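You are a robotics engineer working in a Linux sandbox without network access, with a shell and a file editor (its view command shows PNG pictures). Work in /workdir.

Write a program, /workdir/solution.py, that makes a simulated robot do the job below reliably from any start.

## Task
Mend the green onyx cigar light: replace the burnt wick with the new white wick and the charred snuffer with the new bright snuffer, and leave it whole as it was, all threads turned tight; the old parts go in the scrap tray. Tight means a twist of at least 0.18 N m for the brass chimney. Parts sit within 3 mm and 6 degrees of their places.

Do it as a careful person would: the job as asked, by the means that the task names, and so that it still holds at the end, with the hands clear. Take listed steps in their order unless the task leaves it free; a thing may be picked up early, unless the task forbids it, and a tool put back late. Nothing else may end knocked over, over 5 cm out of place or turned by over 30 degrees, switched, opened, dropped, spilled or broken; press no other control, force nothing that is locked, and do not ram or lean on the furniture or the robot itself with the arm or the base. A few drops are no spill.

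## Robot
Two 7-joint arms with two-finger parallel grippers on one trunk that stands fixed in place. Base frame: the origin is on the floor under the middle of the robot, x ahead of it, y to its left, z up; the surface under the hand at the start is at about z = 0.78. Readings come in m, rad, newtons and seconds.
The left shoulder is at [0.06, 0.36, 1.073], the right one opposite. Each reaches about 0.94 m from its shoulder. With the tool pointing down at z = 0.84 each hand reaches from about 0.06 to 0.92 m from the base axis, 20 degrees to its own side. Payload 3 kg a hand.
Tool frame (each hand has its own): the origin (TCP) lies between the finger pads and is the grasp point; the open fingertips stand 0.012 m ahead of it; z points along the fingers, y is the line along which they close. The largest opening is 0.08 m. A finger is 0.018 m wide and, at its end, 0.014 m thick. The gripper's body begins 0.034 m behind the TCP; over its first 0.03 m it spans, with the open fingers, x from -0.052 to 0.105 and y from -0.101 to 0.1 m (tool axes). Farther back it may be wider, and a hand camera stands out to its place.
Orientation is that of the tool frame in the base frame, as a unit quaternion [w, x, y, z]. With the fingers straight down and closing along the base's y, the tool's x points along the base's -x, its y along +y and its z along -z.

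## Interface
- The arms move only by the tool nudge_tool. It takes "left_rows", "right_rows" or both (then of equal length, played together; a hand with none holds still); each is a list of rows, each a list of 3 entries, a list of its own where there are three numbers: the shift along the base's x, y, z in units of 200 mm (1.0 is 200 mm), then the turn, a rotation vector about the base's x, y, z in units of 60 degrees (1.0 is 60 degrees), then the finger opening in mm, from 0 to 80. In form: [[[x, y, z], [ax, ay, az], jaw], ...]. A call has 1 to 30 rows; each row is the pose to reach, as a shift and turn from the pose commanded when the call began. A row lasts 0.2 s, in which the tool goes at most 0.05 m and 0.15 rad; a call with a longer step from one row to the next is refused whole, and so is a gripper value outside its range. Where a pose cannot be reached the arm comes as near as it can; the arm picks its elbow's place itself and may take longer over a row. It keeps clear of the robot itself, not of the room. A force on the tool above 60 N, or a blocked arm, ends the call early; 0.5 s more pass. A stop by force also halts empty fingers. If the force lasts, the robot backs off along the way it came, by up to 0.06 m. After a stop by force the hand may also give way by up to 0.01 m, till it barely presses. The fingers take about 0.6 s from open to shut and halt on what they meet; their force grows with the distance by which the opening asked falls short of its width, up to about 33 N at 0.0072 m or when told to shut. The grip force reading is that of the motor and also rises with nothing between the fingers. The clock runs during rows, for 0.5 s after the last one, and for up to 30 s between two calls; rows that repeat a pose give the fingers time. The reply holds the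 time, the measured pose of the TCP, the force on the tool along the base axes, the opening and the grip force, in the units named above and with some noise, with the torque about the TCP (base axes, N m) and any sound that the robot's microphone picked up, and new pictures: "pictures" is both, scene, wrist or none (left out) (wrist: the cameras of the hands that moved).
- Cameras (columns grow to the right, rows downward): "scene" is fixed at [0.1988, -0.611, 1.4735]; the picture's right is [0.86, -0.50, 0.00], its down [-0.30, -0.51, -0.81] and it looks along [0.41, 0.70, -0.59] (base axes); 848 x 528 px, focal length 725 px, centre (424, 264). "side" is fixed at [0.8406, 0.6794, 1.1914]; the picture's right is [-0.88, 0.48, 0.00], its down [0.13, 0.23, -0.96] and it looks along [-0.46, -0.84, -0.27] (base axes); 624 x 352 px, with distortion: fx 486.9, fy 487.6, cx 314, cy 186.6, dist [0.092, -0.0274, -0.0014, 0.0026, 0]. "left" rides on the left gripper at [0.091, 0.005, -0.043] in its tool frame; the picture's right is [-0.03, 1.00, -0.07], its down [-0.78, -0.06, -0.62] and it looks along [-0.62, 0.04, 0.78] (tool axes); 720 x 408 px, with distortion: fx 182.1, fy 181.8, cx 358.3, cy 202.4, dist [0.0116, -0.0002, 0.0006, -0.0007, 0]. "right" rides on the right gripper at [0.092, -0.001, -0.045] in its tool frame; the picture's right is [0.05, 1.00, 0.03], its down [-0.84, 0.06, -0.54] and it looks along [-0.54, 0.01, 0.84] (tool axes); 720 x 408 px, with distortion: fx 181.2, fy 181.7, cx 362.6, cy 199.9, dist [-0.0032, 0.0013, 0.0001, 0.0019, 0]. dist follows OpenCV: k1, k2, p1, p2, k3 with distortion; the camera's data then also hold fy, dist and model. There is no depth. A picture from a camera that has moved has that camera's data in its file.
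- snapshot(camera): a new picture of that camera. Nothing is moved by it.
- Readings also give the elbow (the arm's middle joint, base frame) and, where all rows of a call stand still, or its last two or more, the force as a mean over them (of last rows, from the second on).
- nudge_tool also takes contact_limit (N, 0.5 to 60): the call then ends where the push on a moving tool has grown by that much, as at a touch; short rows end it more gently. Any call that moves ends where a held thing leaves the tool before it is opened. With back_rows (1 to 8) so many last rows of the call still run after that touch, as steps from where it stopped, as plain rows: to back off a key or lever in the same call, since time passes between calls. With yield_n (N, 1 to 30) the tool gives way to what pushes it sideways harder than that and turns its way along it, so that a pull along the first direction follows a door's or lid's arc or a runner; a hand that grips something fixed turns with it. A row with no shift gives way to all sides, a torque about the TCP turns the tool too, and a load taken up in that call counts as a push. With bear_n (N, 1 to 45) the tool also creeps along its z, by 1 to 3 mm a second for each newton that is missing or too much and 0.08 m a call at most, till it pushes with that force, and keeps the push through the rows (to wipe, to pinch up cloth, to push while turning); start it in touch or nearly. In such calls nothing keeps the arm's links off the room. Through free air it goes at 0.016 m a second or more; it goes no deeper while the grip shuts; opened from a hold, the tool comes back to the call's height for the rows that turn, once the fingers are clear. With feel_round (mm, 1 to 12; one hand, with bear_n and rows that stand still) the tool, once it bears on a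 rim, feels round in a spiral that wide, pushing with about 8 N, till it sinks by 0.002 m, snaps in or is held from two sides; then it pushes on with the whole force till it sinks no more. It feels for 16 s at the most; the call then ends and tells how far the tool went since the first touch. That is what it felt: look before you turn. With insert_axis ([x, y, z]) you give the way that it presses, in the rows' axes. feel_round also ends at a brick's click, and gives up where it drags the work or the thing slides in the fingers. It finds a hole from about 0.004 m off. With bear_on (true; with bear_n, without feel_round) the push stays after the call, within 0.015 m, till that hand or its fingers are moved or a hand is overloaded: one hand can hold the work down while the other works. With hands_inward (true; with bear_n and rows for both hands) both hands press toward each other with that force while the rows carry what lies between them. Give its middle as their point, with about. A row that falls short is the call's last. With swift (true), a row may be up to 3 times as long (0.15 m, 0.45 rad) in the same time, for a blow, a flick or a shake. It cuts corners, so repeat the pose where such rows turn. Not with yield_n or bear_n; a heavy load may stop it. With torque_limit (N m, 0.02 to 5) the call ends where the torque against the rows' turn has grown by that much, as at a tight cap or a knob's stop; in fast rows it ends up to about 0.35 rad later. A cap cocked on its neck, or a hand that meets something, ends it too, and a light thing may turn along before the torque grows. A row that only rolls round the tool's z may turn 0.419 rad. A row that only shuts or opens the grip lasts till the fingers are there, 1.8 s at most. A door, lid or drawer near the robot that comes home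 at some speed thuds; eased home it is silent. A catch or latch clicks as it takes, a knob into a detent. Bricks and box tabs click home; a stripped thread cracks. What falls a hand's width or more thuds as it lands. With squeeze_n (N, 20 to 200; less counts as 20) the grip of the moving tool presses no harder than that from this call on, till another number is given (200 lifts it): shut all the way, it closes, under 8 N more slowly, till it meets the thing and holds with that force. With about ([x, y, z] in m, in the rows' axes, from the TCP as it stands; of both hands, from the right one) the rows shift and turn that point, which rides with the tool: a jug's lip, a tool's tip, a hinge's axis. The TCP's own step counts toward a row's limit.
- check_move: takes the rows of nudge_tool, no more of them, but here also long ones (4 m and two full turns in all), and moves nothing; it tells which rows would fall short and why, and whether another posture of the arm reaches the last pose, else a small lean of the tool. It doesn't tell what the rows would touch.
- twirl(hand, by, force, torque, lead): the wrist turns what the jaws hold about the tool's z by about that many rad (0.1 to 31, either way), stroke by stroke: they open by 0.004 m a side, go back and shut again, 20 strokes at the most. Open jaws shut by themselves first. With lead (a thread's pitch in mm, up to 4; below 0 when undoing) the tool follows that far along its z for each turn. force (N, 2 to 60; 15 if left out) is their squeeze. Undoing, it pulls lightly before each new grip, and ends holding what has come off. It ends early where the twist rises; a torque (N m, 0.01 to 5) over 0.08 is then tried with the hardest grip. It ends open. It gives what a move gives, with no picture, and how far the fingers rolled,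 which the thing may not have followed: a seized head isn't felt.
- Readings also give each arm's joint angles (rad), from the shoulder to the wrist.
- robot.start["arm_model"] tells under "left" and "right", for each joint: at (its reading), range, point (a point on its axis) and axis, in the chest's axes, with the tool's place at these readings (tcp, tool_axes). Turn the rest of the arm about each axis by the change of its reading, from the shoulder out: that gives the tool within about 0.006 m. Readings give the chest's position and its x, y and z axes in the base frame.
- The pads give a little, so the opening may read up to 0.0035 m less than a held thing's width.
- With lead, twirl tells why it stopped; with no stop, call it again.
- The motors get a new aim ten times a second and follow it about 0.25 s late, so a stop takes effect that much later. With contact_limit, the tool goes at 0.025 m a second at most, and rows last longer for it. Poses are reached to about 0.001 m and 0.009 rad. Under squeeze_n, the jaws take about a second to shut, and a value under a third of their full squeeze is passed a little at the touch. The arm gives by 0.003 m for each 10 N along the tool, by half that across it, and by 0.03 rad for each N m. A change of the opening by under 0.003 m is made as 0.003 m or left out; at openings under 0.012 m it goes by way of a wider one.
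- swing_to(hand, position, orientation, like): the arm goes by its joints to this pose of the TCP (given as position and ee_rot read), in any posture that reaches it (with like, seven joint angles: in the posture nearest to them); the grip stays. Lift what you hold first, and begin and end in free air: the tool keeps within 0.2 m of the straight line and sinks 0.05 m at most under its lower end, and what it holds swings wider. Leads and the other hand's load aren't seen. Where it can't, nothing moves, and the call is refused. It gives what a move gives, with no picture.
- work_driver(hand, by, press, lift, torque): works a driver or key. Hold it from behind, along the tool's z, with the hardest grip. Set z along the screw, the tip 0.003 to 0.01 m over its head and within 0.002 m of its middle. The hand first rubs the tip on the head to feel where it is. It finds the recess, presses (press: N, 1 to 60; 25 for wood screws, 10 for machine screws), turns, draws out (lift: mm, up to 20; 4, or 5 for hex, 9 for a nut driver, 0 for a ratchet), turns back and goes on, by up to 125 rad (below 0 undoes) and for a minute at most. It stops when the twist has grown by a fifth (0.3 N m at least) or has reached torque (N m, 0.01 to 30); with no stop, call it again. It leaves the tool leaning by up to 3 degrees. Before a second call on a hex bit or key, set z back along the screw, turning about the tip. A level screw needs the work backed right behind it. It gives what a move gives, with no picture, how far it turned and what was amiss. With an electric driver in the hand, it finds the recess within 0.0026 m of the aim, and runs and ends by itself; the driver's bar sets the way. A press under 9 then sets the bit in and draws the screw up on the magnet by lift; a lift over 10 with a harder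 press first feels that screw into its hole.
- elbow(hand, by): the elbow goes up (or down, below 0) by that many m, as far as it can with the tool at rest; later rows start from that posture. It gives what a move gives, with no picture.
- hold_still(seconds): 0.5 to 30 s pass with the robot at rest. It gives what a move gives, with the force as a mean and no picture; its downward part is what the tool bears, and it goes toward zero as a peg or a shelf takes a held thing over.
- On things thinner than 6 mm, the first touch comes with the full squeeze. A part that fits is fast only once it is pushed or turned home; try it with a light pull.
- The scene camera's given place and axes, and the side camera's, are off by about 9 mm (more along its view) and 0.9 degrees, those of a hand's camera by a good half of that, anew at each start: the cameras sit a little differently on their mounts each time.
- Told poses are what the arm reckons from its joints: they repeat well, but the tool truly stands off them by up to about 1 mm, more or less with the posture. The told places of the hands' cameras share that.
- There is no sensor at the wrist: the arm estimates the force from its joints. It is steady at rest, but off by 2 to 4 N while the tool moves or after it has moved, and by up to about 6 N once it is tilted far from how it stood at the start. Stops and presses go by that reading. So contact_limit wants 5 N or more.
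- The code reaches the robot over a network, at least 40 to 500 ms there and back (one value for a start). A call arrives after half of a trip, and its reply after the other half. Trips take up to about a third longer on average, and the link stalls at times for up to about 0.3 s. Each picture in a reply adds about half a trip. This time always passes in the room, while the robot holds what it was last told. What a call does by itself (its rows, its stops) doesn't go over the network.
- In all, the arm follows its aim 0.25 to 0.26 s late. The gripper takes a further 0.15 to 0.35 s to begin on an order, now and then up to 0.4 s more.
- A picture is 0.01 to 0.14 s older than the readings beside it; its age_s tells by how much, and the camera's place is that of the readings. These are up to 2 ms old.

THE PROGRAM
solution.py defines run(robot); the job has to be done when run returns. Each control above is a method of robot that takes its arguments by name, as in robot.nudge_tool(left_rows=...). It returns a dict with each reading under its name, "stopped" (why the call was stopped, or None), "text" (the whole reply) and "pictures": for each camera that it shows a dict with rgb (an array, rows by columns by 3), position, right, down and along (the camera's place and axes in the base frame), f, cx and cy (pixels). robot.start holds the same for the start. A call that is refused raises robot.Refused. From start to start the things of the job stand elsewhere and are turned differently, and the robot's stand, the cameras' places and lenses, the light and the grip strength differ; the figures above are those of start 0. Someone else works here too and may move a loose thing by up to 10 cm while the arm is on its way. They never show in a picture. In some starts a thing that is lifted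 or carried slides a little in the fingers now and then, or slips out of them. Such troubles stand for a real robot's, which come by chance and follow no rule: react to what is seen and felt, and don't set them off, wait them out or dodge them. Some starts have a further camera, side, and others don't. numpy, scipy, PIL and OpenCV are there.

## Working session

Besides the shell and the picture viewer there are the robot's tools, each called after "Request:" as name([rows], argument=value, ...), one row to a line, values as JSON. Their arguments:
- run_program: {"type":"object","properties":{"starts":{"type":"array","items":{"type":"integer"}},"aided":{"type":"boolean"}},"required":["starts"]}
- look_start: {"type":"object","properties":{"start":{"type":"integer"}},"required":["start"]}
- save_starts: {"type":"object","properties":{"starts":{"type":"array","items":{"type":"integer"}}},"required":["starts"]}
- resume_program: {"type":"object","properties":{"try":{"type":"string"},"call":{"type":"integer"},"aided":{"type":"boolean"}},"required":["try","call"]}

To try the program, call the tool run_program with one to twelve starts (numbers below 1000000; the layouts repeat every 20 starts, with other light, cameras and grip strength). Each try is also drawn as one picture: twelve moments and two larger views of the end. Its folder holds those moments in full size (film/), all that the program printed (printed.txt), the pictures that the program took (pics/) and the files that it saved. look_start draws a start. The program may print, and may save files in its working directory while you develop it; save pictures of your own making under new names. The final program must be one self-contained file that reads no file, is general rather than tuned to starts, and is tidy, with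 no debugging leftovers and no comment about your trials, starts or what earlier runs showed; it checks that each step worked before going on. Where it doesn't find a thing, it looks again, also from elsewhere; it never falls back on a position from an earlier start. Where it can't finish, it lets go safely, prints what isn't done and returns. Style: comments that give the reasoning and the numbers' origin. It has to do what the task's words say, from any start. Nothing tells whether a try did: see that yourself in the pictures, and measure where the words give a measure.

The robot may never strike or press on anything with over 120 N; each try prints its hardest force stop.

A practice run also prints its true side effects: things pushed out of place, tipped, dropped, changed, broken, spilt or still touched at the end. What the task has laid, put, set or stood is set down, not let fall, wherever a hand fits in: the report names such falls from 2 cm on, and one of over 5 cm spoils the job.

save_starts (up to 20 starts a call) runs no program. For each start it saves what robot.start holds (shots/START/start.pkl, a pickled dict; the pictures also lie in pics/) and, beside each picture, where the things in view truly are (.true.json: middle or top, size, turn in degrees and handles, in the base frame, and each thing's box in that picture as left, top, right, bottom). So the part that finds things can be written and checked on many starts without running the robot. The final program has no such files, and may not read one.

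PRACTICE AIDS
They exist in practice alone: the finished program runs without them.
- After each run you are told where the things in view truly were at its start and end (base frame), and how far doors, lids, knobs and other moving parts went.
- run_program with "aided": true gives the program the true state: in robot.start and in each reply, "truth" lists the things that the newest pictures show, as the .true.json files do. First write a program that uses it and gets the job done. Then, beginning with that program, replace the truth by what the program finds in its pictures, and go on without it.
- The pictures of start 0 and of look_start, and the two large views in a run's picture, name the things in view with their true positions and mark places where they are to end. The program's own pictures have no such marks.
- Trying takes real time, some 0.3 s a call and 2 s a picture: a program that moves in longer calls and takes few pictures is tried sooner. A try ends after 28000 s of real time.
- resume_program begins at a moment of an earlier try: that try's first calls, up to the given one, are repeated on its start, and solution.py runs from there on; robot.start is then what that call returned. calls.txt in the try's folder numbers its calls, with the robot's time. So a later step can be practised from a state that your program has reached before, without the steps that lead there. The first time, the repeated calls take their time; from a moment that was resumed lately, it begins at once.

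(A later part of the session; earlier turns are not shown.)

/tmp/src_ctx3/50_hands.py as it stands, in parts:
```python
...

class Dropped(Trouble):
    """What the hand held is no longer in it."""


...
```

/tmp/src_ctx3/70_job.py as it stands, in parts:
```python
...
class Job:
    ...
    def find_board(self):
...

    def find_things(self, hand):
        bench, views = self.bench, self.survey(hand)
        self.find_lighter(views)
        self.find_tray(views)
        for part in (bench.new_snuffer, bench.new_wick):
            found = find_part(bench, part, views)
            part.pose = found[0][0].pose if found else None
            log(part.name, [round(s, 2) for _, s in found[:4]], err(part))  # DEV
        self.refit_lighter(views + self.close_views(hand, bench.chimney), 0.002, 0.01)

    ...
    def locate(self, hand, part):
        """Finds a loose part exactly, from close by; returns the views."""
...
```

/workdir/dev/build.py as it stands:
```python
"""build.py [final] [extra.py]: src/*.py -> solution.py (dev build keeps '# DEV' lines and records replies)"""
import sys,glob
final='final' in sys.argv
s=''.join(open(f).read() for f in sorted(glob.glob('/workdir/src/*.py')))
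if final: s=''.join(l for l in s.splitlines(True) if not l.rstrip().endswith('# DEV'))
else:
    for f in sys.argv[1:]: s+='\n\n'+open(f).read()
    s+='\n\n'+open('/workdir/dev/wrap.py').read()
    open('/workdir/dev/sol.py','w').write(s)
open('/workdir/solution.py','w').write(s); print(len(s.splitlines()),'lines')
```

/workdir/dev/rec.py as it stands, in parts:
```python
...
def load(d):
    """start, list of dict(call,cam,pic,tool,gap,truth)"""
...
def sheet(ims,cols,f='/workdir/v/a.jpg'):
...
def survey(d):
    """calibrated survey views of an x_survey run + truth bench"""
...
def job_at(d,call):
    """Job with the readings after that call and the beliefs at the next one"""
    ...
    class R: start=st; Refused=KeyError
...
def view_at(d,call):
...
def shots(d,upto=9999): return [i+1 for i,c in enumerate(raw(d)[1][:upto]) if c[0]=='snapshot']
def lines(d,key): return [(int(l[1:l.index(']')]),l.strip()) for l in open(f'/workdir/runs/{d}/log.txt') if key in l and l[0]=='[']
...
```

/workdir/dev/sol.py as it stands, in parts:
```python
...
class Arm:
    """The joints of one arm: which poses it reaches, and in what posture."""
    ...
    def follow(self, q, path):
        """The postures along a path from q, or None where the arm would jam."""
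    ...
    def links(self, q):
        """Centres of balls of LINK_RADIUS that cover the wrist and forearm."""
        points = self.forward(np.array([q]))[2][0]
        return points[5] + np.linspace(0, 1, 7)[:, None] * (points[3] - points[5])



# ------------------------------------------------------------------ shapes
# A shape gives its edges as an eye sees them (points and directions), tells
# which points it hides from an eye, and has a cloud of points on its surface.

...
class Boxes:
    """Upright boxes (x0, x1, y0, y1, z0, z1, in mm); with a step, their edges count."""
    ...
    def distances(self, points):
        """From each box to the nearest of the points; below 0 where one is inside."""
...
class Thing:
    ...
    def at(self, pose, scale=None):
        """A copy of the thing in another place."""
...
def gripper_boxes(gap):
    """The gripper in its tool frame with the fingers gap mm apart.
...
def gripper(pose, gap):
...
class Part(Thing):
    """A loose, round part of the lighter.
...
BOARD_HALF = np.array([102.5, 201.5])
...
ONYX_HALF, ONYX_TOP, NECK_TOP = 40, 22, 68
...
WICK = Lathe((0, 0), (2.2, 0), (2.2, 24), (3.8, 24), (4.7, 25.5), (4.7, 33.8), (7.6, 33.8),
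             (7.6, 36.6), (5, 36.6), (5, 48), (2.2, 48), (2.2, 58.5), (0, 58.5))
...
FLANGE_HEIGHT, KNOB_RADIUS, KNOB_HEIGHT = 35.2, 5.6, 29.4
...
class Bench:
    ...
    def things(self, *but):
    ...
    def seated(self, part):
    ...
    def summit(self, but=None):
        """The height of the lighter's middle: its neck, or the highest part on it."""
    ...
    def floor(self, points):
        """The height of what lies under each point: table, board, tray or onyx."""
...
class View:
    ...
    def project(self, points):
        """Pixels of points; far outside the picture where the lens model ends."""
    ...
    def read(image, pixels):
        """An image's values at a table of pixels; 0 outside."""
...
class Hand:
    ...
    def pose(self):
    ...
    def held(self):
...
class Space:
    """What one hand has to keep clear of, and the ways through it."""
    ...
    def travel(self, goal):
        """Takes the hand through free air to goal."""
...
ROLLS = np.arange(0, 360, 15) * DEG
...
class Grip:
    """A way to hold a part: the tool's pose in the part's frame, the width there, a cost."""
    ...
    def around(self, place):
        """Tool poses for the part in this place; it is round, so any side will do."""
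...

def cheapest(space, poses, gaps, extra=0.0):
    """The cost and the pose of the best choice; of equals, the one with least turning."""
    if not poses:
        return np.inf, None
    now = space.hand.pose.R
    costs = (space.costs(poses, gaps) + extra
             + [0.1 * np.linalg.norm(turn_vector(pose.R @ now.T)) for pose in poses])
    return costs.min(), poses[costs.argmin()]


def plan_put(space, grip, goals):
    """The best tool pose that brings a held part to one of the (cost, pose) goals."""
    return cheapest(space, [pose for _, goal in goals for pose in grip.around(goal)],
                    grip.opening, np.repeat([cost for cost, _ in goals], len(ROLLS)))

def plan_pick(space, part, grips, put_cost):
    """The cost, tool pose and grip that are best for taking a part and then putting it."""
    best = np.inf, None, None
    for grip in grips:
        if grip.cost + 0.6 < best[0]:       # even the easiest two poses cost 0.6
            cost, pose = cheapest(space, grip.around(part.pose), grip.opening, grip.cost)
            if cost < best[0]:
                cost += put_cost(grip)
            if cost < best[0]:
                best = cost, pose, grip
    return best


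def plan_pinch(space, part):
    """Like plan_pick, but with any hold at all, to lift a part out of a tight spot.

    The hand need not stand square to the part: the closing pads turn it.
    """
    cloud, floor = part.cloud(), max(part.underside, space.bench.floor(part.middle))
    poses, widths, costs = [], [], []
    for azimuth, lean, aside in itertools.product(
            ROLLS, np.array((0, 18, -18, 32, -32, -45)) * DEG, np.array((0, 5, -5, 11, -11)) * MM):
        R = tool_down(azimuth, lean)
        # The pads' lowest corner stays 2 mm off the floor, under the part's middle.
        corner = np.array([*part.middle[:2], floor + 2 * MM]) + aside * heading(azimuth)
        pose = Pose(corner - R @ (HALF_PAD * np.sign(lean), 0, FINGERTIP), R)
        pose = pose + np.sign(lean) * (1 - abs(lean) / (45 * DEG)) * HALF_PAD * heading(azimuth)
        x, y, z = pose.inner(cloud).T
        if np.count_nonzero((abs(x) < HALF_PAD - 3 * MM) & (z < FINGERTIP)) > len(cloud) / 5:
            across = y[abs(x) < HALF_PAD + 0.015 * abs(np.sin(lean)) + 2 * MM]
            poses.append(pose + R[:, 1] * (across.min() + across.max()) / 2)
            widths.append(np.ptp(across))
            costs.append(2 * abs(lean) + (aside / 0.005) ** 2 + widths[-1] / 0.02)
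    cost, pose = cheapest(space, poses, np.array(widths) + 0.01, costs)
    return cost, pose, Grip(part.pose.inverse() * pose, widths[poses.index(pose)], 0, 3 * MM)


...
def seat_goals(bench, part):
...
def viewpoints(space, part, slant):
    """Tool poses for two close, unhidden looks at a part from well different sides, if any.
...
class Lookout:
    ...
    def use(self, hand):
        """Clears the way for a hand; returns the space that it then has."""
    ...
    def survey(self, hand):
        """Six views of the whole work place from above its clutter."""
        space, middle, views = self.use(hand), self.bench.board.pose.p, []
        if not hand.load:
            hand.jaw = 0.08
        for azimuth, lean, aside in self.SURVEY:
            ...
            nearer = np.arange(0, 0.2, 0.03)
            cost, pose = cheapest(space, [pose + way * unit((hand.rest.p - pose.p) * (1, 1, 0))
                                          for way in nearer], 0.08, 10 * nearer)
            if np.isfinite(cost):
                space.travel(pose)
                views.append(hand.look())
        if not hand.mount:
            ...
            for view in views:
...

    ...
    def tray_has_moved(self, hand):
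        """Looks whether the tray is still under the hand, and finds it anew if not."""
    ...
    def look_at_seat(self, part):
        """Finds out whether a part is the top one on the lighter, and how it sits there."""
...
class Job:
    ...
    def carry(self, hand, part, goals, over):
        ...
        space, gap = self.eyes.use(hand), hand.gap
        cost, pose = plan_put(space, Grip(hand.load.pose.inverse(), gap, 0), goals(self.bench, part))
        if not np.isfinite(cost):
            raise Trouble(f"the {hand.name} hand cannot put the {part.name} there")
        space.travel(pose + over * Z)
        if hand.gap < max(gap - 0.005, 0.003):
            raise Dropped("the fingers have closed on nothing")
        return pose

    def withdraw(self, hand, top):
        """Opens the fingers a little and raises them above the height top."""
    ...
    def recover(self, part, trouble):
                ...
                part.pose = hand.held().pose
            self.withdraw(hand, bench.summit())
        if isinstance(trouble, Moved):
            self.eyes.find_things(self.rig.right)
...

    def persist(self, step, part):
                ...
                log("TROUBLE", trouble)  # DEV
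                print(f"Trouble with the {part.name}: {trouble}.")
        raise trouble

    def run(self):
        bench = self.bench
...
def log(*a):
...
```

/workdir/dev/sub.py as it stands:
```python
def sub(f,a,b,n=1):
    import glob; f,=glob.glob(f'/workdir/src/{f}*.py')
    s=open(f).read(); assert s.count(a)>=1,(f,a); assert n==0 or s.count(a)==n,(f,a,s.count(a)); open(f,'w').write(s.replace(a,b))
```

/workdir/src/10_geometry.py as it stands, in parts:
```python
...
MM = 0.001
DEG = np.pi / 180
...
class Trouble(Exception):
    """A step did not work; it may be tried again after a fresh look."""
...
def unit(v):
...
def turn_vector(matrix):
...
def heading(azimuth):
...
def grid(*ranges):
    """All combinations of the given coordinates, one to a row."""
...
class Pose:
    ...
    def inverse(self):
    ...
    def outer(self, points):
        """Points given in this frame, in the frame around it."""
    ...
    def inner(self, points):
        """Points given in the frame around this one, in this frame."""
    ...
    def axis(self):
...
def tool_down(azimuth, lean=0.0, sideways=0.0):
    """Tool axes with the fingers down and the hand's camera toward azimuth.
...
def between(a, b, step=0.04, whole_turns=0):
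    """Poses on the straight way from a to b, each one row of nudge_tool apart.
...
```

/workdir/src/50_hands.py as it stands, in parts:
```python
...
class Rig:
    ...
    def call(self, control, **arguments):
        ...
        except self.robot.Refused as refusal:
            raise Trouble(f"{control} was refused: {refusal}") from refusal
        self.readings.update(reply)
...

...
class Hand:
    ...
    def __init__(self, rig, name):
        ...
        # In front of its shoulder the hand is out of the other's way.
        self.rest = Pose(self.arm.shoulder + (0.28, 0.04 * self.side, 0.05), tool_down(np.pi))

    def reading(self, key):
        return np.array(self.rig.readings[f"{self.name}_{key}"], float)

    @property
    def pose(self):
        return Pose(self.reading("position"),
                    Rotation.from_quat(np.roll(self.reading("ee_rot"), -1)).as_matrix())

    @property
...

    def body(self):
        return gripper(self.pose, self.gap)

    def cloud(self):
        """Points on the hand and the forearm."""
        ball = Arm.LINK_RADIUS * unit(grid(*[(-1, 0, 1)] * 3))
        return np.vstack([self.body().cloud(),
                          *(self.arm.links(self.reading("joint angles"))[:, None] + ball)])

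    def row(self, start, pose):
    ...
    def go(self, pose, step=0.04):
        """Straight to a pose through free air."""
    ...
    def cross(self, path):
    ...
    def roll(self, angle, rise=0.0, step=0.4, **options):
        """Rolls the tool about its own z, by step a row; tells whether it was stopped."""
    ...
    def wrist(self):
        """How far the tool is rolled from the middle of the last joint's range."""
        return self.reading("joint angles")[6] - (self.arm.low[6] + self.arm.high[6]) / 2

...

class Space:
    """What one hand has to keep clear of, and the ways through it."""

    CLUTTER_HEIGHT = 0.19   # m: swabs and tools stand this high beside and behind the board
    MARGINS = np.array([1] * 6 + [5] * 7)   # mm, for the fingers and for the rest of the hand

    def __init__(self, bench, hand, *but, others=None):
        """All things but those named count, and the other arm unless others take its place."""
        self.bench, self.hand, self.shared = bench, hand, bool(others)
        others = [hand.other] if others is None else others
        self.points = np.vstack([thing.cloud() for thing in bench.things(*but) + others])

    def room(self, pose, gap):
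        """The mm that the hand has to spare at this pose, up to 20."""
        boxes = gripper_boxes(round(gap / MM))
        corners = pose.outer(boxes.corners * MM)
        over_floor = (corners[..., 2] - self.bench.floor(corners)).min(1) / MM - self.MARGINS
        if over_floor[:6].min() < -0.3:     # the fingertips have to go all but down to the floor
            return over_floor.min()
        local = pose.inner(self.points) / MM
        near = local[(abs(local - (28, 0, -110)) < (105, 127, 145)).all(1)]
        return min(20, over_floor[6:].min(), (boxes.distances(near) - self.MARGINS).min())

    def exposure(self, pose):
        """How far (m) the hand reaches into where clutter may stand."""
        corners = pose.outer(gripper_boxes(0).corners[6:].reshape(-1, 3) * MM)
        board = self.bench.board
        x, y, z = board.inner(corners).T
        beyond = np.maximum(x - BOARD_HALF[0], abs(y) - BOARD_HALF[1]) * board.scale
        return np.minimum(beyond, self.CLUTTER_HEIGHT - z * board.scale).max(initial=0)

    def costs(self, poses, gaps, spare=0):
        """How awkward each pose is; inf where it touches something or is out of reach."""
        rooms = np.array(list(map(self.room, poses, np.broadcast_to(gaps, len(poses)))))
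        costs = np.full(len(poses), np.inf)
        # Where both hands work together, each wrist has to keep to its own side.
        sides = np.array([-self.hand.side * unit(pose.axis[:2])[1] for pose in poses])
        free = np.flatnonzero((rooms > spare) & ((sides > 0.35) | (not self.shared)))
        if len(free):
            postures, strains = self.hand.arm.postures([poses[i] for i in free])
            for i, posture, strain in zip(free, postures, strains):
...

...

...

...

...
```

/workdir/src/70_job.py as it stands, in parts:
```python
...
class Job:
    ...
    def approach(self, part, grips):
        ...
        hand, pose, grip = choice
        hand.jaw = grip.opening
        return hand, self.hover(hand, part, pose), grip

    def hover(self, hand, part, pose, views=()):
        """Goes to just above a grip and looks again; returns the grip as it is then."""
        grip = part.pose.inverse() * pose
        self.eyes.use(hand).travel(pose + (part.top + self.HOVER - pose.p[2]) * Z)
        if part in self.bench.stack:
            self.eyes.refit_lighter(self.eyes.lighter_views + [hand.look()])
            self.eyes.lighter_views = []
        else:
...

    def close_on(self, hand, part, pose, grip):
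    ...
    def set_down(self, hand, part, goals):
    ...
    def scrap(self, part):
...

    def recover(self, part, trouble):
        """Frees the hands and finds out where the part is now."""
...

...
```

View /workdir/start0/pics/000_scene.png

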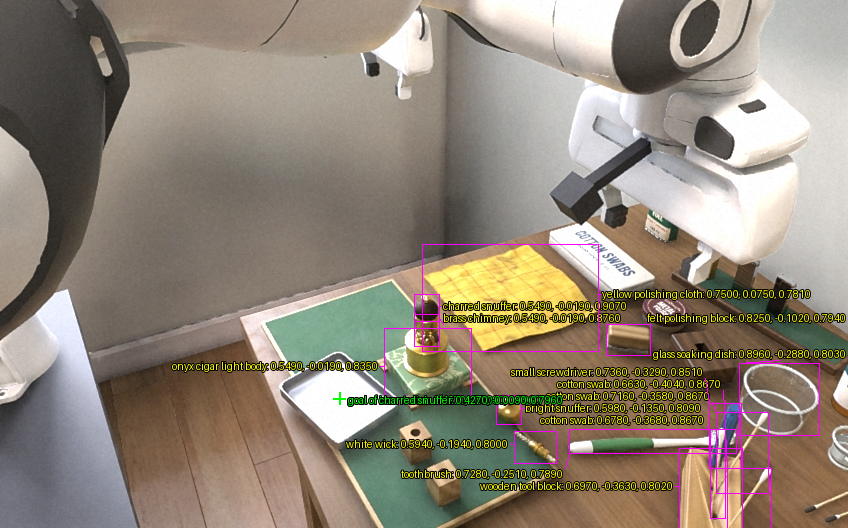

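```bash
cd /workdir && for r in runs/035_*; do echo $r; grep -E "absent white|seat white" $r/log.txt | cut -c1-170 | head -4; done; cat dev/aid.py
```

```text
runs/035_start12
[114] absent white wick [0.07, -0.03, -0.0]
[135] seat white wick [ 0.34 -0.02 -0.05 -0.  ] [-0.22 -0.16 -0.64] 1.17 E[ 0.42 -0.04 -1.08] tilt 1/0 age0
runs/035_start14
[112] absent white wick [0.08, 0.06, 0.01]
[148] absent white wick [0.08, 0.06, 0.01]
[170] seat white wick [ 0.25 -0.03  0.02 -0.01] [-0.63  0.12 -0.64] 1.46 E[-1.41  0.03  0.  ] tilt 1/0 age0
[178] seat white wick [0.27 0.01 0.05 0.08] [-0.14  0.95 -0.46] 0.35 E[-0.59  0.69  0.17] tilt 0/0 age0
runs/035_start16
[114] absent white wick [0.08, 0.06, 0.1]
[136] seat white wick [0.27 0.13 0.06 0.09] [-0.24 -0.35 -0.95] 0.22 E[ 0.59  0.95 -0.59] tilt 0/0 age0
[144] seat white wick [ 0.35 -0.02  0.01  0.04] [-0.86 -0.05 -0.89] 0.65 E[ 0.53  0.96 -0.54] tilt 1/0 age0
[148] seat white wick [ 0.31 -0.05  0.01  0.02] [-1.01 -0.1  -0.74] 0.26 E[ 0.33  0.97 -0.39] tilt 0/0 age0
runs/035_start19
[114] absent white wick [0.09, -0.0, 0.01]
[133] seat white wick [0.26 0.02 0.1  0.03] [-0.    0.3  -1.05] 0.86 E[-0.35  0.01 -0.21] tilt 1/0 age0
[141] seat white wick [ 0.27  0.02 -0.01  0.01] [ 0.01  0.07 -1.03] 0.76 E[-0.48 -0.23 -0.19] tilt 1/0 age0
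[343] absent white wick [0.27, 0.02, -0.01]
runs/035_start7
[114] absent white wick [0.18, 0.02, 0.07]
[133] seat white wick [0.22 0.01 0.02 0.02] [0.32 0.56 0.05] 0.76 E[-0.33  0.37  0.26] tilt 1/0 age0
[141] seat white wick [ 0.29  0.   -0.04 -0.01] [ 0.23  0.2  -0.9 ] 0.36 E[-0.29  0.57 -0.69] tilt 0/0 age0
runs/035_start9
[114] absent white wick [-0.02, -0.12, -0.02]
[133] seat white wick [ 0.33  0.03 -0.01 -0.02] [ 0.05  0.11 -0.81] 0.41 E[ 0.86 -0.25 -0.31] tilt 0/0 age0
def truth_job(robot):
    T={}
    for cam in ('left','right','scene'):
        s=robot.snapshot(camera=cam); robot.start.setdefault('pictures',{})
        if not robot.start['pictures']: robot.start['pictures']={}
        robot.start['pictures'][cam]=s['pictures'][cam]; T.update({t['name']:t for t in s['truth']})
    job=Job(robot); b=job.bench; o=T['onyx cigar light body']; g=T['green job board']; s=max(g['size'])/403
    b.set_lighter(Pose([*o['centre'][:2],o['foot_top_z'][0]],turn((o['yaw']+90)*DEG*Z)),s); b.board.pose=Pose([*g['centre'][:2],o['foot_top_z'][0]],b.lighter.pose.R); b.board.scale=s
    for h in job.rig.hands:
        if h.reading('gripper_force')>10: h.jaw=0
    return job
def tz(robot,*names,cam='right'):
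    T={t['name']:t for t in robot.snapshot(camera=cam).get('truth') or [] if 'centre' in t}
    return ' '.join(f"{n[:5]}{np.array(T[n]['centre'])/MM}/{T[n].get('tilt')}/{T[n].get('yaw')}" for n in T if any(k in n for k in names))
```

```bash
cd /workdir && cat > /tmp/a.py <<'E'
from rec import *
ims=[]
for d in ['035_start%d'%i for i in (12,14,16,19,7,9)]:
    for key in ('absent white','seat white'):
        c=lines(d,key)[0][0]; j=job_at(d,c); b=j.bench
        for s in shots(d,c)[-2:]:
            v=view_at(d,s); w=b.seated(b.new_wick); m=v.project(w.outer(45*Z)); k=3.2; size=250
            im=cv2.warpAffine(v.rgb[...,::-1],np.array([[k,0,size/2-k*m[0]],[0,k,size/2-k*m[1]]]),(size,size),flags=cv2.INTER_CUBIC)
            e=v.pose.p-w.outer(45*Z); cv2.putText(im,f'{d[9:]} d{np.linalg.norm(e)/MM:.0f} el{np.arcsin(unit(e)[2])/DEG:.0f}',(3,14),0,.5,(0,0,255),1); ims.append(im)
sheet(ims,8)
E
dev/py /tmp/a.py
```

```text
(no output)
```

View /workdir/v/a.jpg

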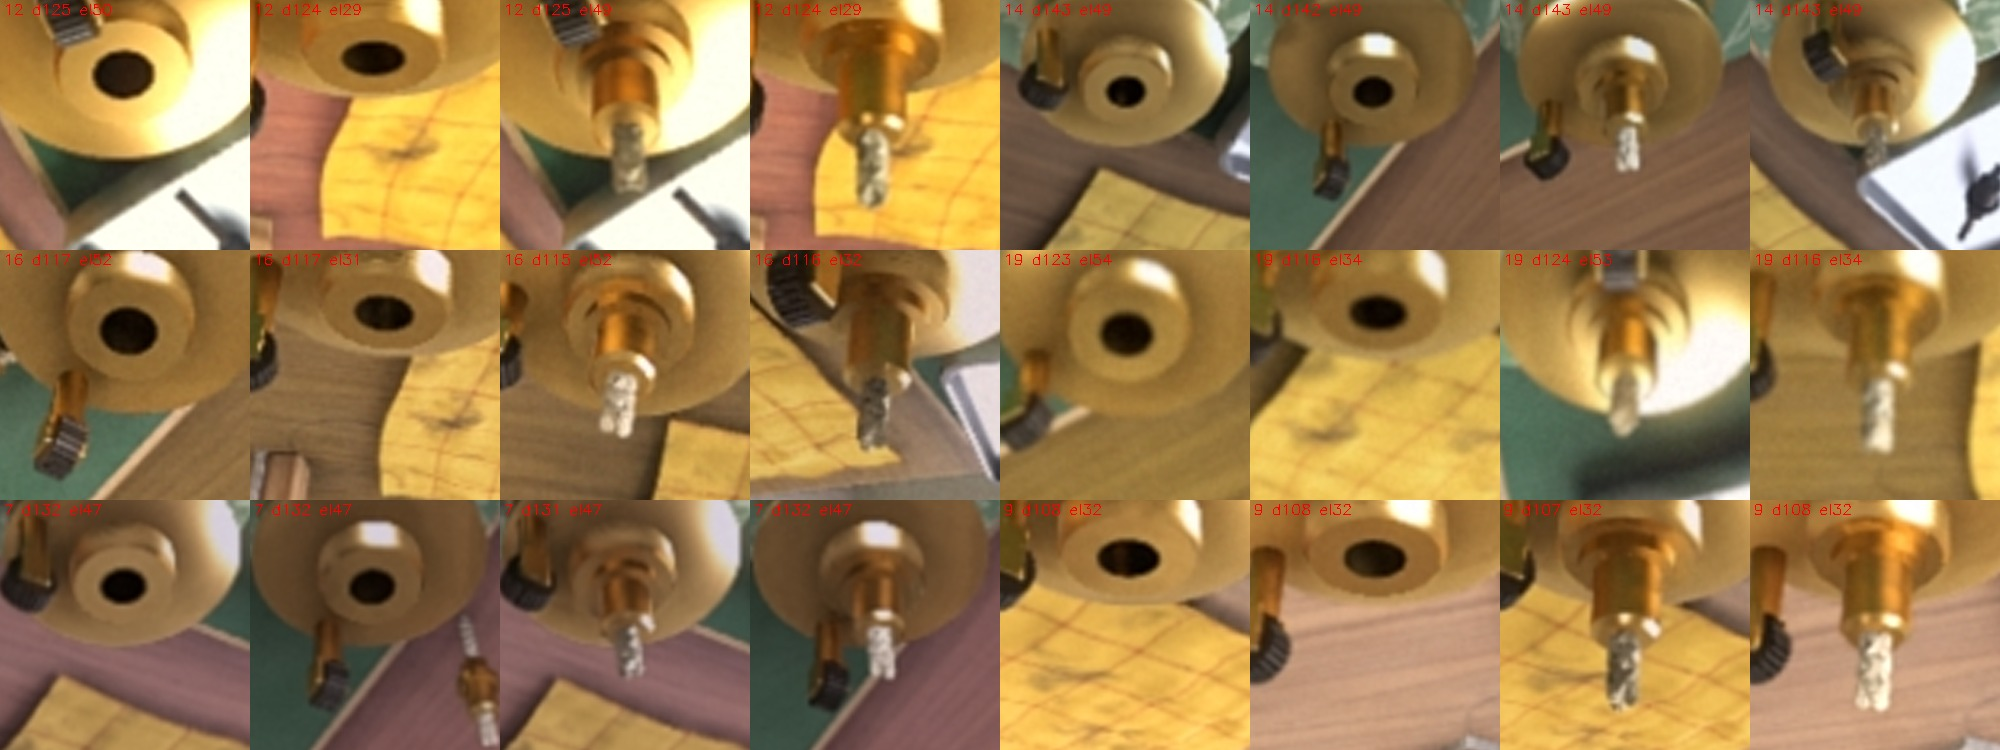

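```bash
cd /workdir && cat > /tmp/a.py <<'E'
from rec import *
for d in ['035_start%d'%i for i in (12,14,16,19,7,9)]:
    o=[]
    for key in ('absent white','seat white'):
      for c,_ in lines(d,key)[:2]:
        j=job_at(d,c); b=j.bench; r=[]
        for s in shots(d,c)[-2:]:
            v=view_at(d,s); ring=np.array([heading(a) for a in ROLLS])
            px=v.project(b.lighter.outer([3*ring+NECK_TOP*Z,9.3*ring+NECK_TOP*Z])); i,ou=np.median(v.read(v.rgb,px)[...,0],1); r.append(round(i/ou,2))
        o.append((key[:3],*map(float,r)))
    print(d,o)
E
dev/py /tmp/a.py; grep -n -B3 -A8 REFUSED runs/035_start16/log.txt | cut -c1-330
```

```text
035_start12 [('abs', 0.2, 0.22), ('sea', 0.75, 0.77)]
035_start14 [('abs', 0.07, 0.13), ('abs', nan, nan), ('sea', 0.7, 0.73), ('sea', 0.92, 1.15)]
035_start16 [('abs', 0.13, 0.25), ('sea', 0.99, 0.79), ('sea', 0.72, 1.04)]
035_start19 [('abs', 0.17, 0.22), ('abs', 1.14, 0.89), ('sea', 0.77, 0.85), ('sea', 0.85, 0.63)]
035_start7 [('abs', 0.06, 0.15), ('sea', 0.85, 1.03), ('sea', 0.76, 0.77)]
035_start9 [('abs', 0.18, 0.34), ('sea', 0.72, 0.93)]
97-[230] confirm bright snuffer 0.77 [ 0.14 -0.09  0.12] E[ 0.44  1.15 -0.06] tilt 118/117 age0
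98-[232] grip bright snuffer right pitch 75.00 off [-0.09  0.53 -0.55] gap -0.96 [-1.   1.5  2.8] G 41.3
99-[233] swing
100:[234] REFUSED swing_to it found no way there; nothing moved
101-[234] TROUBLE swing_to was refused: it found no way there; nothing moved
102-[236] held bright snuffer E[-1.45  1.19 -0.45] tilt 57/56 age0
103-[237]   -> nudge_tool stopped in row 14 (right hand): the force on the tool changed by as much as was asked; the commanded pose now  
104-[237] set down -1.14 [1.3 0.6 1.2]
105-[240] confirm bright snuffer 0.84 [1.67 0.44 0.12] E[-0.08  1.58 -0.79] tilt 58/58 age0
106-[248] locate bright snuffer [0.57 0.78 0.55 0.61] 0.87 0.69 E[-0.67  1.39 -1.1 ] tilt 58/58 age0
107-[248] absent bright snuffer [0.12, 0.15, 0.19]
108-[252] locate bright snuffer [0.61 0.86 0.67 0.65] 0.97 0.69 E[-0.82  1.07 -0.4 ] tilt 56/58 age0/tmp/a.py:9: RuntimeWarning: invalid value encountered in scalar divide
  px=v.project(b.lighter.outer([3*ring+NECK_TOP*Z,9.3*ring+NECK_TOP*Z])); i,ou=np.median(v.read(v.rgb,px)[...,0],1); r.append(round(i/ou,2))
```

```bash
cd /workdir && cat > /tmp/e.py <<'E'
from sub import sub
sub('35','COLLAR, 70.5,','COLLAR, 70,')
sub('35','Part(name, WICK, 34, (5, 37.6)','Part(name, WICK, 33.4, (5, 37.8)')
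sub('35','FLANGE_HEIGHT, KNOB_RADIUS, KNOB_HEIGHT = 35.2, 5.6, 29.4','KNOB_RADIUS, KNOB_HEIGHT = 5.6, 29.4')
sub('47','''def likeness(bench''','''def neck_is_open(lighter, views):
    """Whether the neck's hole shows: it has under a third of the brass's brightness."""
    ring = np.array([heading(angle) for angle in np.arange(0, 360, 15) * DEG])
    shares = []
    for view in views:
        pixels = view.project(lighter.outer([radius * ring + NECK_TOP * Z for radius in (3, 9.3)]))
        hole, rim = np.median(view.read(view.rgb, pixels)[..., 0], 1) + 1.0
        shares.append(hole / rim)
    return np.mean(shares) < 0.5


def likeness(bench''')
sub('65','''        seen, = fits[np.argmax(scores)]
''','''        seen, = fits[np.argmax(np.add(scores, (0.08, 0, 0, 0)))]    # in doubt it is right down
''')
sub('65','''        if max(scores) > 0.6 * self.SURE:
            part.pose''','''        # The new wick's edges are faint, brass against brass, but it covers the neck's hole.
        if (not neck_is_open(bench.lighter, self.lighter_views) if part is bench.new_wick
                else max(scores) > 0.7 * self.SURE):
            part.pose''')
sub('65','''    def use(self, hand):
        """Clears the way for a hand; returns the space that it then has."""
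        other = hand.other
        if np.linalg.norm(other.pose.p - other.rest.p) > 0.03:
            Space(self.bench, other).travel(other.rest)
        return Space(self.bench, hand)
''','''    def use(self, hand, *supposed):
        """Clears the way for a hand; returns the space that it then has."""
        other = hand.other
        if np.linalg.norm(other.pose.p - other.rest.p) > 0.03:
            Space(self.bench, other, also=[hand, *supposed]).travel(other.rest)
        return Space(self.bench, hand, also=[other, *supposed])
''')
sub('65','''        for hand in hands or self.rig.hands:
            if viewpoints(self.use(hand), part, slant):
                if not hand.mount:
                    self.survey(hand)
                space, views, hand.jaw = self.use(hand), [], 0.08
''','''        seated = self.bench.seated(part)    # it may be there after all, so that place is spared too
        for hand in hands or self.rig.hands:
            if viewpoints(self.use(hand, seated), part, slant):
                if not hand.mount:
                    self.survey(hand)
                space, views, hand.jaw = self.use(hand, seated), [], 0.08
''')
E
dev/py /tmp/e.py; grep -n "Space(" src/*.py; grep -h " held " runs/03[45]*/log.txt | awk '{print}' | sed 's/  */ /g' | python3 -c "
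import sys,re,numpy as np
for l in sys.stdin:
    m=re.search(r'E\[(.*?)\] tilt (\d+)/(\d+)',l)
    if m:
        e=np.array(m[1].split(),float)
        if np.linalg.norm(e)>2 or abs(int(m[2])-int(m[3]))>3: print(l.strip())
"; python3 - <<'E'
import pickle
f,c=pickle.load(open('/workdir/runs/035_start16/calls.pkl','rb'))
m=f['arm_model']['right']
for k,v in m.items(): print(k,v)
E
```

```text
src/60_planning.py:128:    costs = Space(bench, hand.other, chimney, others=[part.at(part.pose + jump)]).costs(holds, gap)
src/60_planning.py:132:            space = Space(bench, hand, part, others=[gripper(holds[i], gap)])
src/65_looking.py:22:            Space(self.bench, other, also=[hand, *supposed]).travel(other.rest)
src/65_looking.py:23:        return Space(self.bench, hand, also=[other, *supposed])
src/70_job.py:21:            cost, *choice = planner(Space(self.bench, hand, part, others=[]))
src/70_job.py:81:        Space(self.bench, other).travel(back)
[105] held burnt wick E[-0.08 0.71 -2.2 ] tilt 70/70 age0 tray 0.65
[125] held collar E[ 0.5 -0.2 2.5] tilt 0/0 age0 tray 0.11
[81] held chimney E[-1.81 -0.97 0.37] tilt 1/1 age0 tray 0.61
[45] held charred snuffer E[ 0.04 -0.56 -1.94] tilt 0/1 age0
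[124] held white wick E[ 1.3 -2.24 -0.04] tilt 89/89 age0
[106] held burnt wick E[-0.05 -1.38 -0.16] tilt 70/74 age0
at [0.00925, -0.14277, -0.00541, 2.25462, -0.00244, 1.02905, 0.00419]
range [[-2.86234, 2.86234], [-1.72788, 1.72788], [-2.86234, 2.86234], [0.10472, 3.03687], [-2.86234, 2.86234], [-0.57596, 3.12414], [-3.64774, 2.07694]]
point [[0.06, -0.36, 0.0], [0.06, -0.36, 0.0], [0.015, -0.3604, 0.3128], [0.0967, -0.3601, 0.3245], [0.4683, -0.3585, 0.1975], [0.4683, -0.3585, 0.1975], [0.5564, -0.3582, 0.0905]]
axis [[0.0, 0.0, 1.0], [-0.0093, 1.0, 0.0], [-0.1424, -0.0013, 0.9898], [-0.004, 1.0, 0.0008], [0.8572, 0.0038, -0.515], [-0.0052, 1.0, -0.0013], [0.0007, -0.0013, -1.0]]
slides [False, False, False, False, False, False, False]
tcp [0.5565, -0.3583, -0.0095]
tool_axes [[-1.0, -0.0011, -0.0007], [-0.0011, 1.0, -0.0013], [0.0007, -0.0013, -1.0]]
```

```bash
cd /workdir && cat > /tmp/e.py <<'E'
from sub import sub
s=open('/workdir/src/50_hands.py').read()
s=s[:s.index('class Space:')]+'''class Space:
    """What one hand has to keep clear of, and the ways through it."""

    CLUTTER_HEIGHT = 0.19   # m: swabs and tools stand up to this high beside and behind the board
    MARGINS = np.array([1] * 6 + [5] * 7)   # mm, for the fingers and for the rest of the hand

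    def __init__(self, bench, hand, *but, others=None, shared=False):
        """All things but those named count, and the other arm unless others take its place.

        In a shared space both hands work together, so each wrist keeps to its own side.
        """
        self.bench, self.hand, self.shared = bench, hand, shared
        others = [hand.other] if others is None else others
        self.points = np.vstack([thing.cloud() for thing in bench.things(*but) + others])

    def room(self, pose, gap):
        """The mm that the hand has to spare at this pose, up to 20."""
        boxes = gripper_boxes(round(gap / MM))
        corners = pose.outer(boxes.corners * MM)
        over_floor = (corners[..., 2] - self.bench.floor(corners)).min(1) / MM - self.MARGINS
        if over_floor[:6].min() < -0.3:     # the fingertips have to go all but down to the floor
            return over_floor.min()
        # Brushes and cloths lie about on the table; they end under 1 cm above the board.
        over_litter = (corners[6:, :, 2].min() - self.bench.board.pose.p[2]) / MM - 10
        local = pose.inner(self.points) / MM
        near = local[(abs(local - (28, 0, -110)) < (105, 127, 145)).all(1)]
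        return min(20, over_litter, over_floor[6:].min(),
                   (boxes.distances(near) - self.MARGINS).min())

    def exposure(self, pose, posture):
        """A cost for reaching low beside or behind the board, where unseen things stand.

        It grows steeply once the free strip round the board is crossed: some
        4 cm at its ends and 14 cm behind it.
        """
        board = self.bench.board
        x, y, z = board.inner(np.vstack([pose.outer(gripper_boxes(0).cloud[::7] * MM),
                                         self.hand.arm.cloud(posture)])).T
        behind, beside = x - BOARD_HALF[0], abs(y) - BOARD_HALF[1]
        under = self.CLUTTER_HEIGHT / board.scale - z
        off_board = np.minimum(np.maximum(behind, beside), under)
        in_clutter = np.minimum(np.maximum(behind - 140, np.minimum(beside - 40, x)), under - 20)
        return (off_board.max(initial=0) / 70) ** 2 + (in_clutter.max(initial=0) / 15) ** 2

    def costs(self, poses, gaps, spare=0):
        """How awkward each pose is; inf where it touches something or is out of reach."""
        rooms = np.array(list(map(self.room, poses, np.broadcast_to(gaps, len(poses)))))
        costs = np.full(len(poses), np.inf)
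        sides = np.array([-self.hand.side * unit(pose.axis[:2])[1] for pose in poses])
        free = np.flatnonzero((rooms > spare) & ((sides > 0.35) | (not self.shared)))
        if len(free):
            postures, strains = self.hand.arm.postures([poses[i] for i in free])
            for i, posture, strain in zip(free, postures, strains):
                if self.links_clear(posture):
                    costs[i] = (strain + 6 / (rooms[i] + 1) + self.exposure(poses[i], posture)
                                + 2 * self.hand.mishaps_near(poses[i]))
        return costs

    def links_clear(self, posture):
        links = self.hand.arm.links(posture)
        return (links[:, 2].min() - self.bench.board.pose.p[2] > Arm.LINK_RADIUS
                and np.linalg.norm(self.points - links[:, None], axis=2).min() > Arm.LINK_RADIUS)

    def is_free(self, path):
        """Whether the hand and its load have 6 mm to spare all along the path."""
        gap, load = max(self.hand.gap, self.hand.jaw), self.hand.load
        if load:
            cloud = load.cloud() / MM
            bounds = Boxes(np.c_[cloud.min(0), cloud.max(0)])
            if any(bounds.distances(pose.inner(self.points) / MM)[0] < 6
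                   or load.at(pose * load.pose).underside < self.bench.floor(pose.p) + 6 * MM
                   for pose in path):
                return False
        return all(self.room(pose, gap) > 6 for pose in path)

    def route(self, goal):
        """The lowest way up, across and down that is free: what slips out falls least."""
        start, arm, now = self.hand.pose, self.hand.arm, self.hand.joints
        (easiest,), (strain,) = arm.postures([goal])
        exposure = max(self.exposure(start, now), self.exposure(goal, easiest)) + 0.7
        for rise in (0, 0.02, 0.04, 0.06, 0.09, 0.12, 0.16, 0.2, 0.25):
            level = min(start.p[2], goal.p[2]) + rise
            a, b = (pose + max(0, level - pose.p[2]) * Z for pose in (start, goal))
            for whole_turns in (0, 1, -1):
                path = between(start, a) + between(a, b, 0.04, whole_turns) + between(b, goal)
                postures = arm.follow(now, path)
                if (postures and arm.strain(postures[-1]) < strain + 0.8
                        and max(map(self.exposure, path, postures)) < exposure
                        and self.is_free([a] + between(a, b, 0.01, whole_turns))
                        and all(map(self.links_clear, postures))):
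                    return path
        return None

    def swing(self, goal):
        """Changes the arm's posture for one that suits goal; tells whether it could.

        A swing may sag by 5 cm, so it is made high up.
        """
        hand = self.hand
        level = self.bench.board.pose.p[2] + self.CLUTTER_HEIGHT + 0.1
        a, b = (pose + max(0, level - pose.p[2]) * Z for pose in (hand.pose, goal))
        log("swing")  # DEV
        hand.go(a)
        try:
            hand.rig.call("swing_to", hand=hand.name, position=b.p.tolist(),
                          orientation=np.roll(Rotation.from_matrix(b.R).as_quat(), 1).tolist(),
                          like=hand.arm.postures([goal])[0][0].tolist())
        except Refusal:
            return False
        return True

    def travel(self, *goals):
        """Takes the hand through free air to the first goal that it has a way to; returns it."""
        hand = self.hand
        if abs(hand.joints[2]) > 0.4:       # the elbow has drifted down to one side
            with contextlib.suppress(Refusal):
                hand.rig.call("elbow", hand=hand.name, by=0.2)
                log("elbow", hand.joints)  # DEV
        for swinging, goal in itertools.product((False, True), goals):
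            path = (not swinging or self.swing(goal)) and self.route(goal)
            if path:
                hand.aim = goal
                hand.cross(path)
                return goal
        hand.aim = goals[0]
        raise Trouble(f"the {hand.name} hand found no way")
'''
open('/workdir/src/50_hands.py','w').write(s)
sub('10','''class Dropped(Trouble):''','''class Refusal(Trouble):
    """The robot refused a call, and nothing moved."""


class Dropped(Trouble):''')
sub('50','raise Trouble(f"{control} was refused','raise Refusal(f"{control} was refused')
sub('50','''        ball = Arm.LINK_RADIUS * unit(grid(*[(-1, 0, 1)] * 3))
        return np.vstack([self.body().cloud(),
                          *(self.arm.links(self.reading("joint angles"))[:, None] + ball)])
''','''        return np.vstack([self.body().cloud(), self.arm.cloud(self.joints)])

    def mishaps_near(self, pose):
        """How often things have gone wrong with the hand above or at much this pose."""
        return sum(np.linalg.norm((pose.p - bad.p)[:2]) < 0.04
                   and np.linalg.norm(turn_vector(pose.R @ bad.R.T)) < 25 * DEG
                   for bad in self.mishaps)
''')
sub('50','''    def body(self):''','''    @property
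    def joints(self):
        return self.reading("joint angles")

    def body(self):''')
sub('50','return self.reading("joint angles")[6] - (','return self.joints[6] - (')
sub('50','''tool_down(np.pi))

    def reading''','''tool_down(np.pi))
        self.aim = self.rest    # where it last travelled to
        self.mishaps = []       # aims that ended in trouble; a new try prefers others

    def reading''')
sub('20','''(points[3] - points[5])
''','''(points[3] - points[5])

    def cloud(self, q):
        """Points on those balls."""
        ball = self.LINK_RADIUS * unit(grid(*[(-1, 0, 1)] * 3))
        return np.vstack(self.links(q)[:, None] + ball)
''')
sub('65','also=','others=',2)
sub('60','others=[part.at(part.pose + jump)]).costs(holds, gap)','others=[part.at(part.pose + jump)],\n                  shared=True).costs(holds, gap)')
sub('60','others=[gripper(holds[i], gap)])','others=[gripper(holds[i], gap)], shared=True)')
sub('60','''def cheapest(space, poses, gaps, extra=0.0):
    """The cost and the pose of the best choice; of equals, the one with least turning."""
    if not poses:
        return np.inf, None
    now = space.hand.pose.R
    costs = (space.costs(poses, gaps) + extra
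             + [0.1 * np.linalg.norm(turn_vector(pose.R @ now.T)) for pose in poses])
    return costs.min(), poses[costs.argmin()]


def plan_put(space, grip, goals):
    """The best tool pose that brings a held part to one of the (cost, pose) goals."""''','''def cheapest(space, poses, gaps, extra=0.0):
    """The least cost among the poses, then the best few of them, if any can be taken.

    Of equals, the one with the least turning comes first.
    """
    now = space.hand.pose.R
    costs = (space.costs(poses, gaps) + extra
             + [0.1 * np.linalg.norm(turn_vector(pose.R @ now.T)) for pose in poses])
    least = costs.min(initial=np.inf)
    return least, [poses[i] for i in np.argsort(costs)[:8] if costs[i] < least + 3]


def plan_put(space, grip, goals):
    """The cheapest tool poses that bring a held part to one of the (cost, pose) goals."""''')
sub('60','''            cost, pose = cheapest(space, grip.around(part.pose), grip.opening, grip.cost)''','''            cost, poses = cheapest(space, grip.around(part.pose), grip.opening, grip.cost)''')
sub('60','''                best = cost, pose, grip
    return best


def plan_pinch''','''                best = cost, poses[0], grip
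    return best


def plan_pinch''')
sub('60','''    cost, pose = cheapest(space, poses, np.array(widths) + 0.01, costs)
    return cost, pose, Grip(part.pose.inverse() * pose, widths[poses.index(pose)], 0, 3 * MM)''','''    cost, best = cheapest(space, poses, np.array(widths) + 0.01, costs)
    if not best:
        return np.inf, None, None
    return cost, best[0], Grip(part.pose.inverse() * best[0], widths[poses.index(best[0])], 0, 3 * MM)''')
sub('65','''            cost, pose = cheapest(space, [pose + way * unit((hand.rest.p - pose.p) * (1, 1, 0))
                                          for way in nearer], 0.08, 10 * nearer)
            if np.isfinite(cost):
                space.travel(pose)
''','''            _, poses = cheapest(space, [pose + way * unit((hand.rest.p - pose.p) * (1, 1, 0))
                                        for way in nearer], 0.08, 10 * nearer)
            if poses:
                space.travel(*poses)
''')
sub('70','''        cost, pose = plan_put(space, Grip(hand.load.pose.inverse(), gap, 0), goals(self.bench, part))
        if not np.isfinite(cost):
            raise Trouble(f"the {hand.name} hand cannot put the {part.name} there")
        space.travel(pose + over * Z)
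''','''        _, poses = plan_put(space, Grip(hand.load.pose.inverse(), gap, 0), goals(self.bench, part))
        if not poses:
            raise Trouble(f"the {hand.name} hand cannot put the {part.name} there")
        above = space.travel(*[pose + over * Z for pose in poses])
''')
sub('70','''closed on nothing")
        return pose
''','''closed on nothing")
        return above + -over * Z
''')
sub('70','''                print(f"Trouble with the {part.name}: {trouble}.")
''','''                print(f"Trouble with the {part.name}: {trouble}.")
                for hand in self.rig.hands:
                    hand.mishaps += [hand.aim] * (type(trouble) is Trouble)
''')
sub('70','''            self.withdraw(hand, bench.summit())
''','''            if hand.aim is not hand.rest:
                self.withdraw(hand, bench.summit())
''')
E
dev/py /tmp/e.py && python3 dev/build.py && cat > /tmp/a.py <<'E'
from rec import *
j=job_at('035_start16',233); b=j.bench; h=j.rig.right
print(h.joints,h.load.name)
sp=Space(b,h); t=time.time()
c,poses=plan_put(sp,Grip(h.load.pose.inverse(),h.gap,0),seat_goals(b,b.new_snuffer)); print(c,time.time()-t)
for p in poses:
    t=time.time(); q=h.arm.postures([p])[0][0]; print(p.axis,sp.costs([p],.04),q,sp.exposure(p,q),sp.route(p+.02*Z) is not None,time.time()-t)
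E
dev/py /tmp/a.py
```

```text
2020 lines
[-0.14  0.52  0.02  2.25  1.1   0.85  0.52] bright snuffer
2.213308559428459 0.08842611312866211
[ 0.26  0.93 -0.26] [1.61] [ 0.19  0.52  0.05  2.16  1.91  1.1  -2.7 ] 0.2134936796988168 True 0.4862370491027832
[ 0.02  0.97 -0.26] [1.7] [ 0.13  0.6   0.06  2.03  1.59  1.22 -2.61] 0.39163201935470626 True 0.45809459686279297
[ 0.97 -0.02 -0.26] [1.93] [ 1.09  0.51 -0.47  2.25 -2.34  0.85 -3.29] 0.0 False 0.5552003383636475
[-0.24  0.94 -0.26] [2.12] [ 0.1   0.7   0.06  1.85  1.32  1.38 -2.53] 0.8952015608547388 True 0.45143842697143555
[ 0.93 -0.26 -0.26] [2.35] [ 0.9   0.51 -0.22  2.19 -1.98  1.   -3.52] 0.0 False 0.5139961242675781
[-0.47  0.84 -0.26] [2.4] [ 0.1   0.82  0.06  1.62  1.1   1.57 -2.48] 1.1476200900204103 True 0.4507131576538086
[-0.67  0.69 -0.26] [2.53] [ 0.12  0.97  0.06  1.35  0.92  1.79 -2.45] 1.2680559799454327 True 0.46271371841430664
```

```bash
cd /workdir && cat > /tmp/e.py <<'E'
from sub import sub
s=open('/workdir/src/70_job.py').read()
s=s[:s.index('    def recover(self')]+'''    def review(self, part):
        """Looks at an old part once more: it or the tray may have been moved since."""
        _, hand = self.eyes.locate(part)
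        self.eyes.tray_has_moved(hand)
        self.scrap(part)

    # --- trying again

    def free_hands(self, part):
        """Sets down what is still held and raises the hands clear of the work."""
        for hand in self.rig.hands:
            if hand.load:
                self.set_down(hand, part, parking_goals)
            elif hand.aim is not hand.rest:
                self.withdraw(hand, self.bench.summit())

    def recover(self, part, trouble):
        """Frees the hands and finds out whether the part is on the lighter."""
        self.free_hands(part)
        if isinstance(trouble, Moved):
            self.eyes.find_things()
        if part.pose and np.linalg.norm(self.bench.lighter.inner(part.middle)[:2]) < ONYX_HALF / 2:
            self.eyes.look_at_seat(part)
        if part not in self.bench.stack:
            self.eyes.locate(part)

    def persist(self, step, part):
        trouble = None
        for _ in range(self.TRIES):
            try:
                if trouble:
                    self.recover(part, trouble)
                return step(part)
            except Trouble as new_trouble:
                trouble = new_trouble
            log("TROUBLE", trouble)  # DEV
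            print(f"Trouble with the {part.name}: {trouble}.")
            for hand in self.rig.hands:
                if not isinstance(trouble, (Dropped, Moved)):
                    hand.mishaps.append(hand.aim)
                elif hand.load and isinstance(trouble, Dropped):
                    part.pose, hand.load = hand.held().pose, None
        raise trouble

    def run(self):
        bench = self.bench
        steps = [(self.scrap, bench.old_snuffer), (self.park, bench.chimney),
                 (self.park, bench.collar), (self.scrap, bench.old_wick),
                 (self.mount, bench.new_wick), (self.mount, bench.collar),
                 (self.mount, bench.chimney), (self.mount, bench.new_snuffer),
                 (self.review, bench.old_snuffer), (self.review, bench.old_wick)]
        try:
            self.eyes.find_board()
            self.eyes.find_things()
            while steps:
                step, part = steps[0]
                try:
                    self.persist(step, part)
                except Trouble:
                    self.free_hands(part)
                    # A lost old part does not hold up the mending; it is sought again last.
                    if step != self.scrap or part in bench.stack:
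                        raise
                del steps[0]
        except Trouble as trouble:
            print(f"Stopped, as {trouble}. Not done:",
                  ", ".join(f"{step.__name__} the {part.name}" for step, part in steps))
        for hand in sorted(self.rig.hands, key=lambda hand: -hand.pose.p[2]):
            if hand.aim is not hand.rest:
                with contextlib.suppress(Trouble):
                    Space(bench, hand).travel(hand.rest)


def run(robot):
    Job(robot).run()
'''
open('/workdir/src/70_job.py','w').write(s)
sub('65','''    def find_things(self, hand):
        """Finds everything from afar, and the lighter from close by as well."""
''','''    def find_things(self):
        """Looks the work place over with one hand after the other, till one finds it all."""
        for hand in 2 * self.rig.hands:
            try:
                return self.look_over(hand)
            except Trouble as trouble:
                print(f"Trouble while looking round: {trouble}.")
        raise Trouble("the things of the job were not found")

    def look_over(self, hand):
        """Finds everything from afar, and the lighter from close by as well."""
''')
sub('70','''        grip = part.pose.inverse() * pose
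        self.eyes.use(hand)''','''        grip = part.pose.inverse() * pose
        if not hand.mount:
            self.eyes.survey(hand)
        hand.jaw = opening
        self.eyes.use(hand)''')
sub('70','def hover(self, hand, part, pose, views=()):','def hover(self, hand, part, pose, opening, views=()):')
sub('70','''        hand.jaw = grip.opening
        return hand, self.hover(hand, part, pose), grip''','''        return hand, self.hover(hand, part, pose, grip.opening), grip''')
sub('70','''        hand.jaw = grip.opening
        self.close_on(hand, part, self.hover(hand, part, part.pose * pose, views), grip)''','''        pose = self.hover(hand, part, part.pose * pose, grip.opening, views)
        self.close_on(hand, part, pose, grip)''')
E
dev/py /tmp/e.py && python3 dev/build.py
```

```text
2059 lines
```

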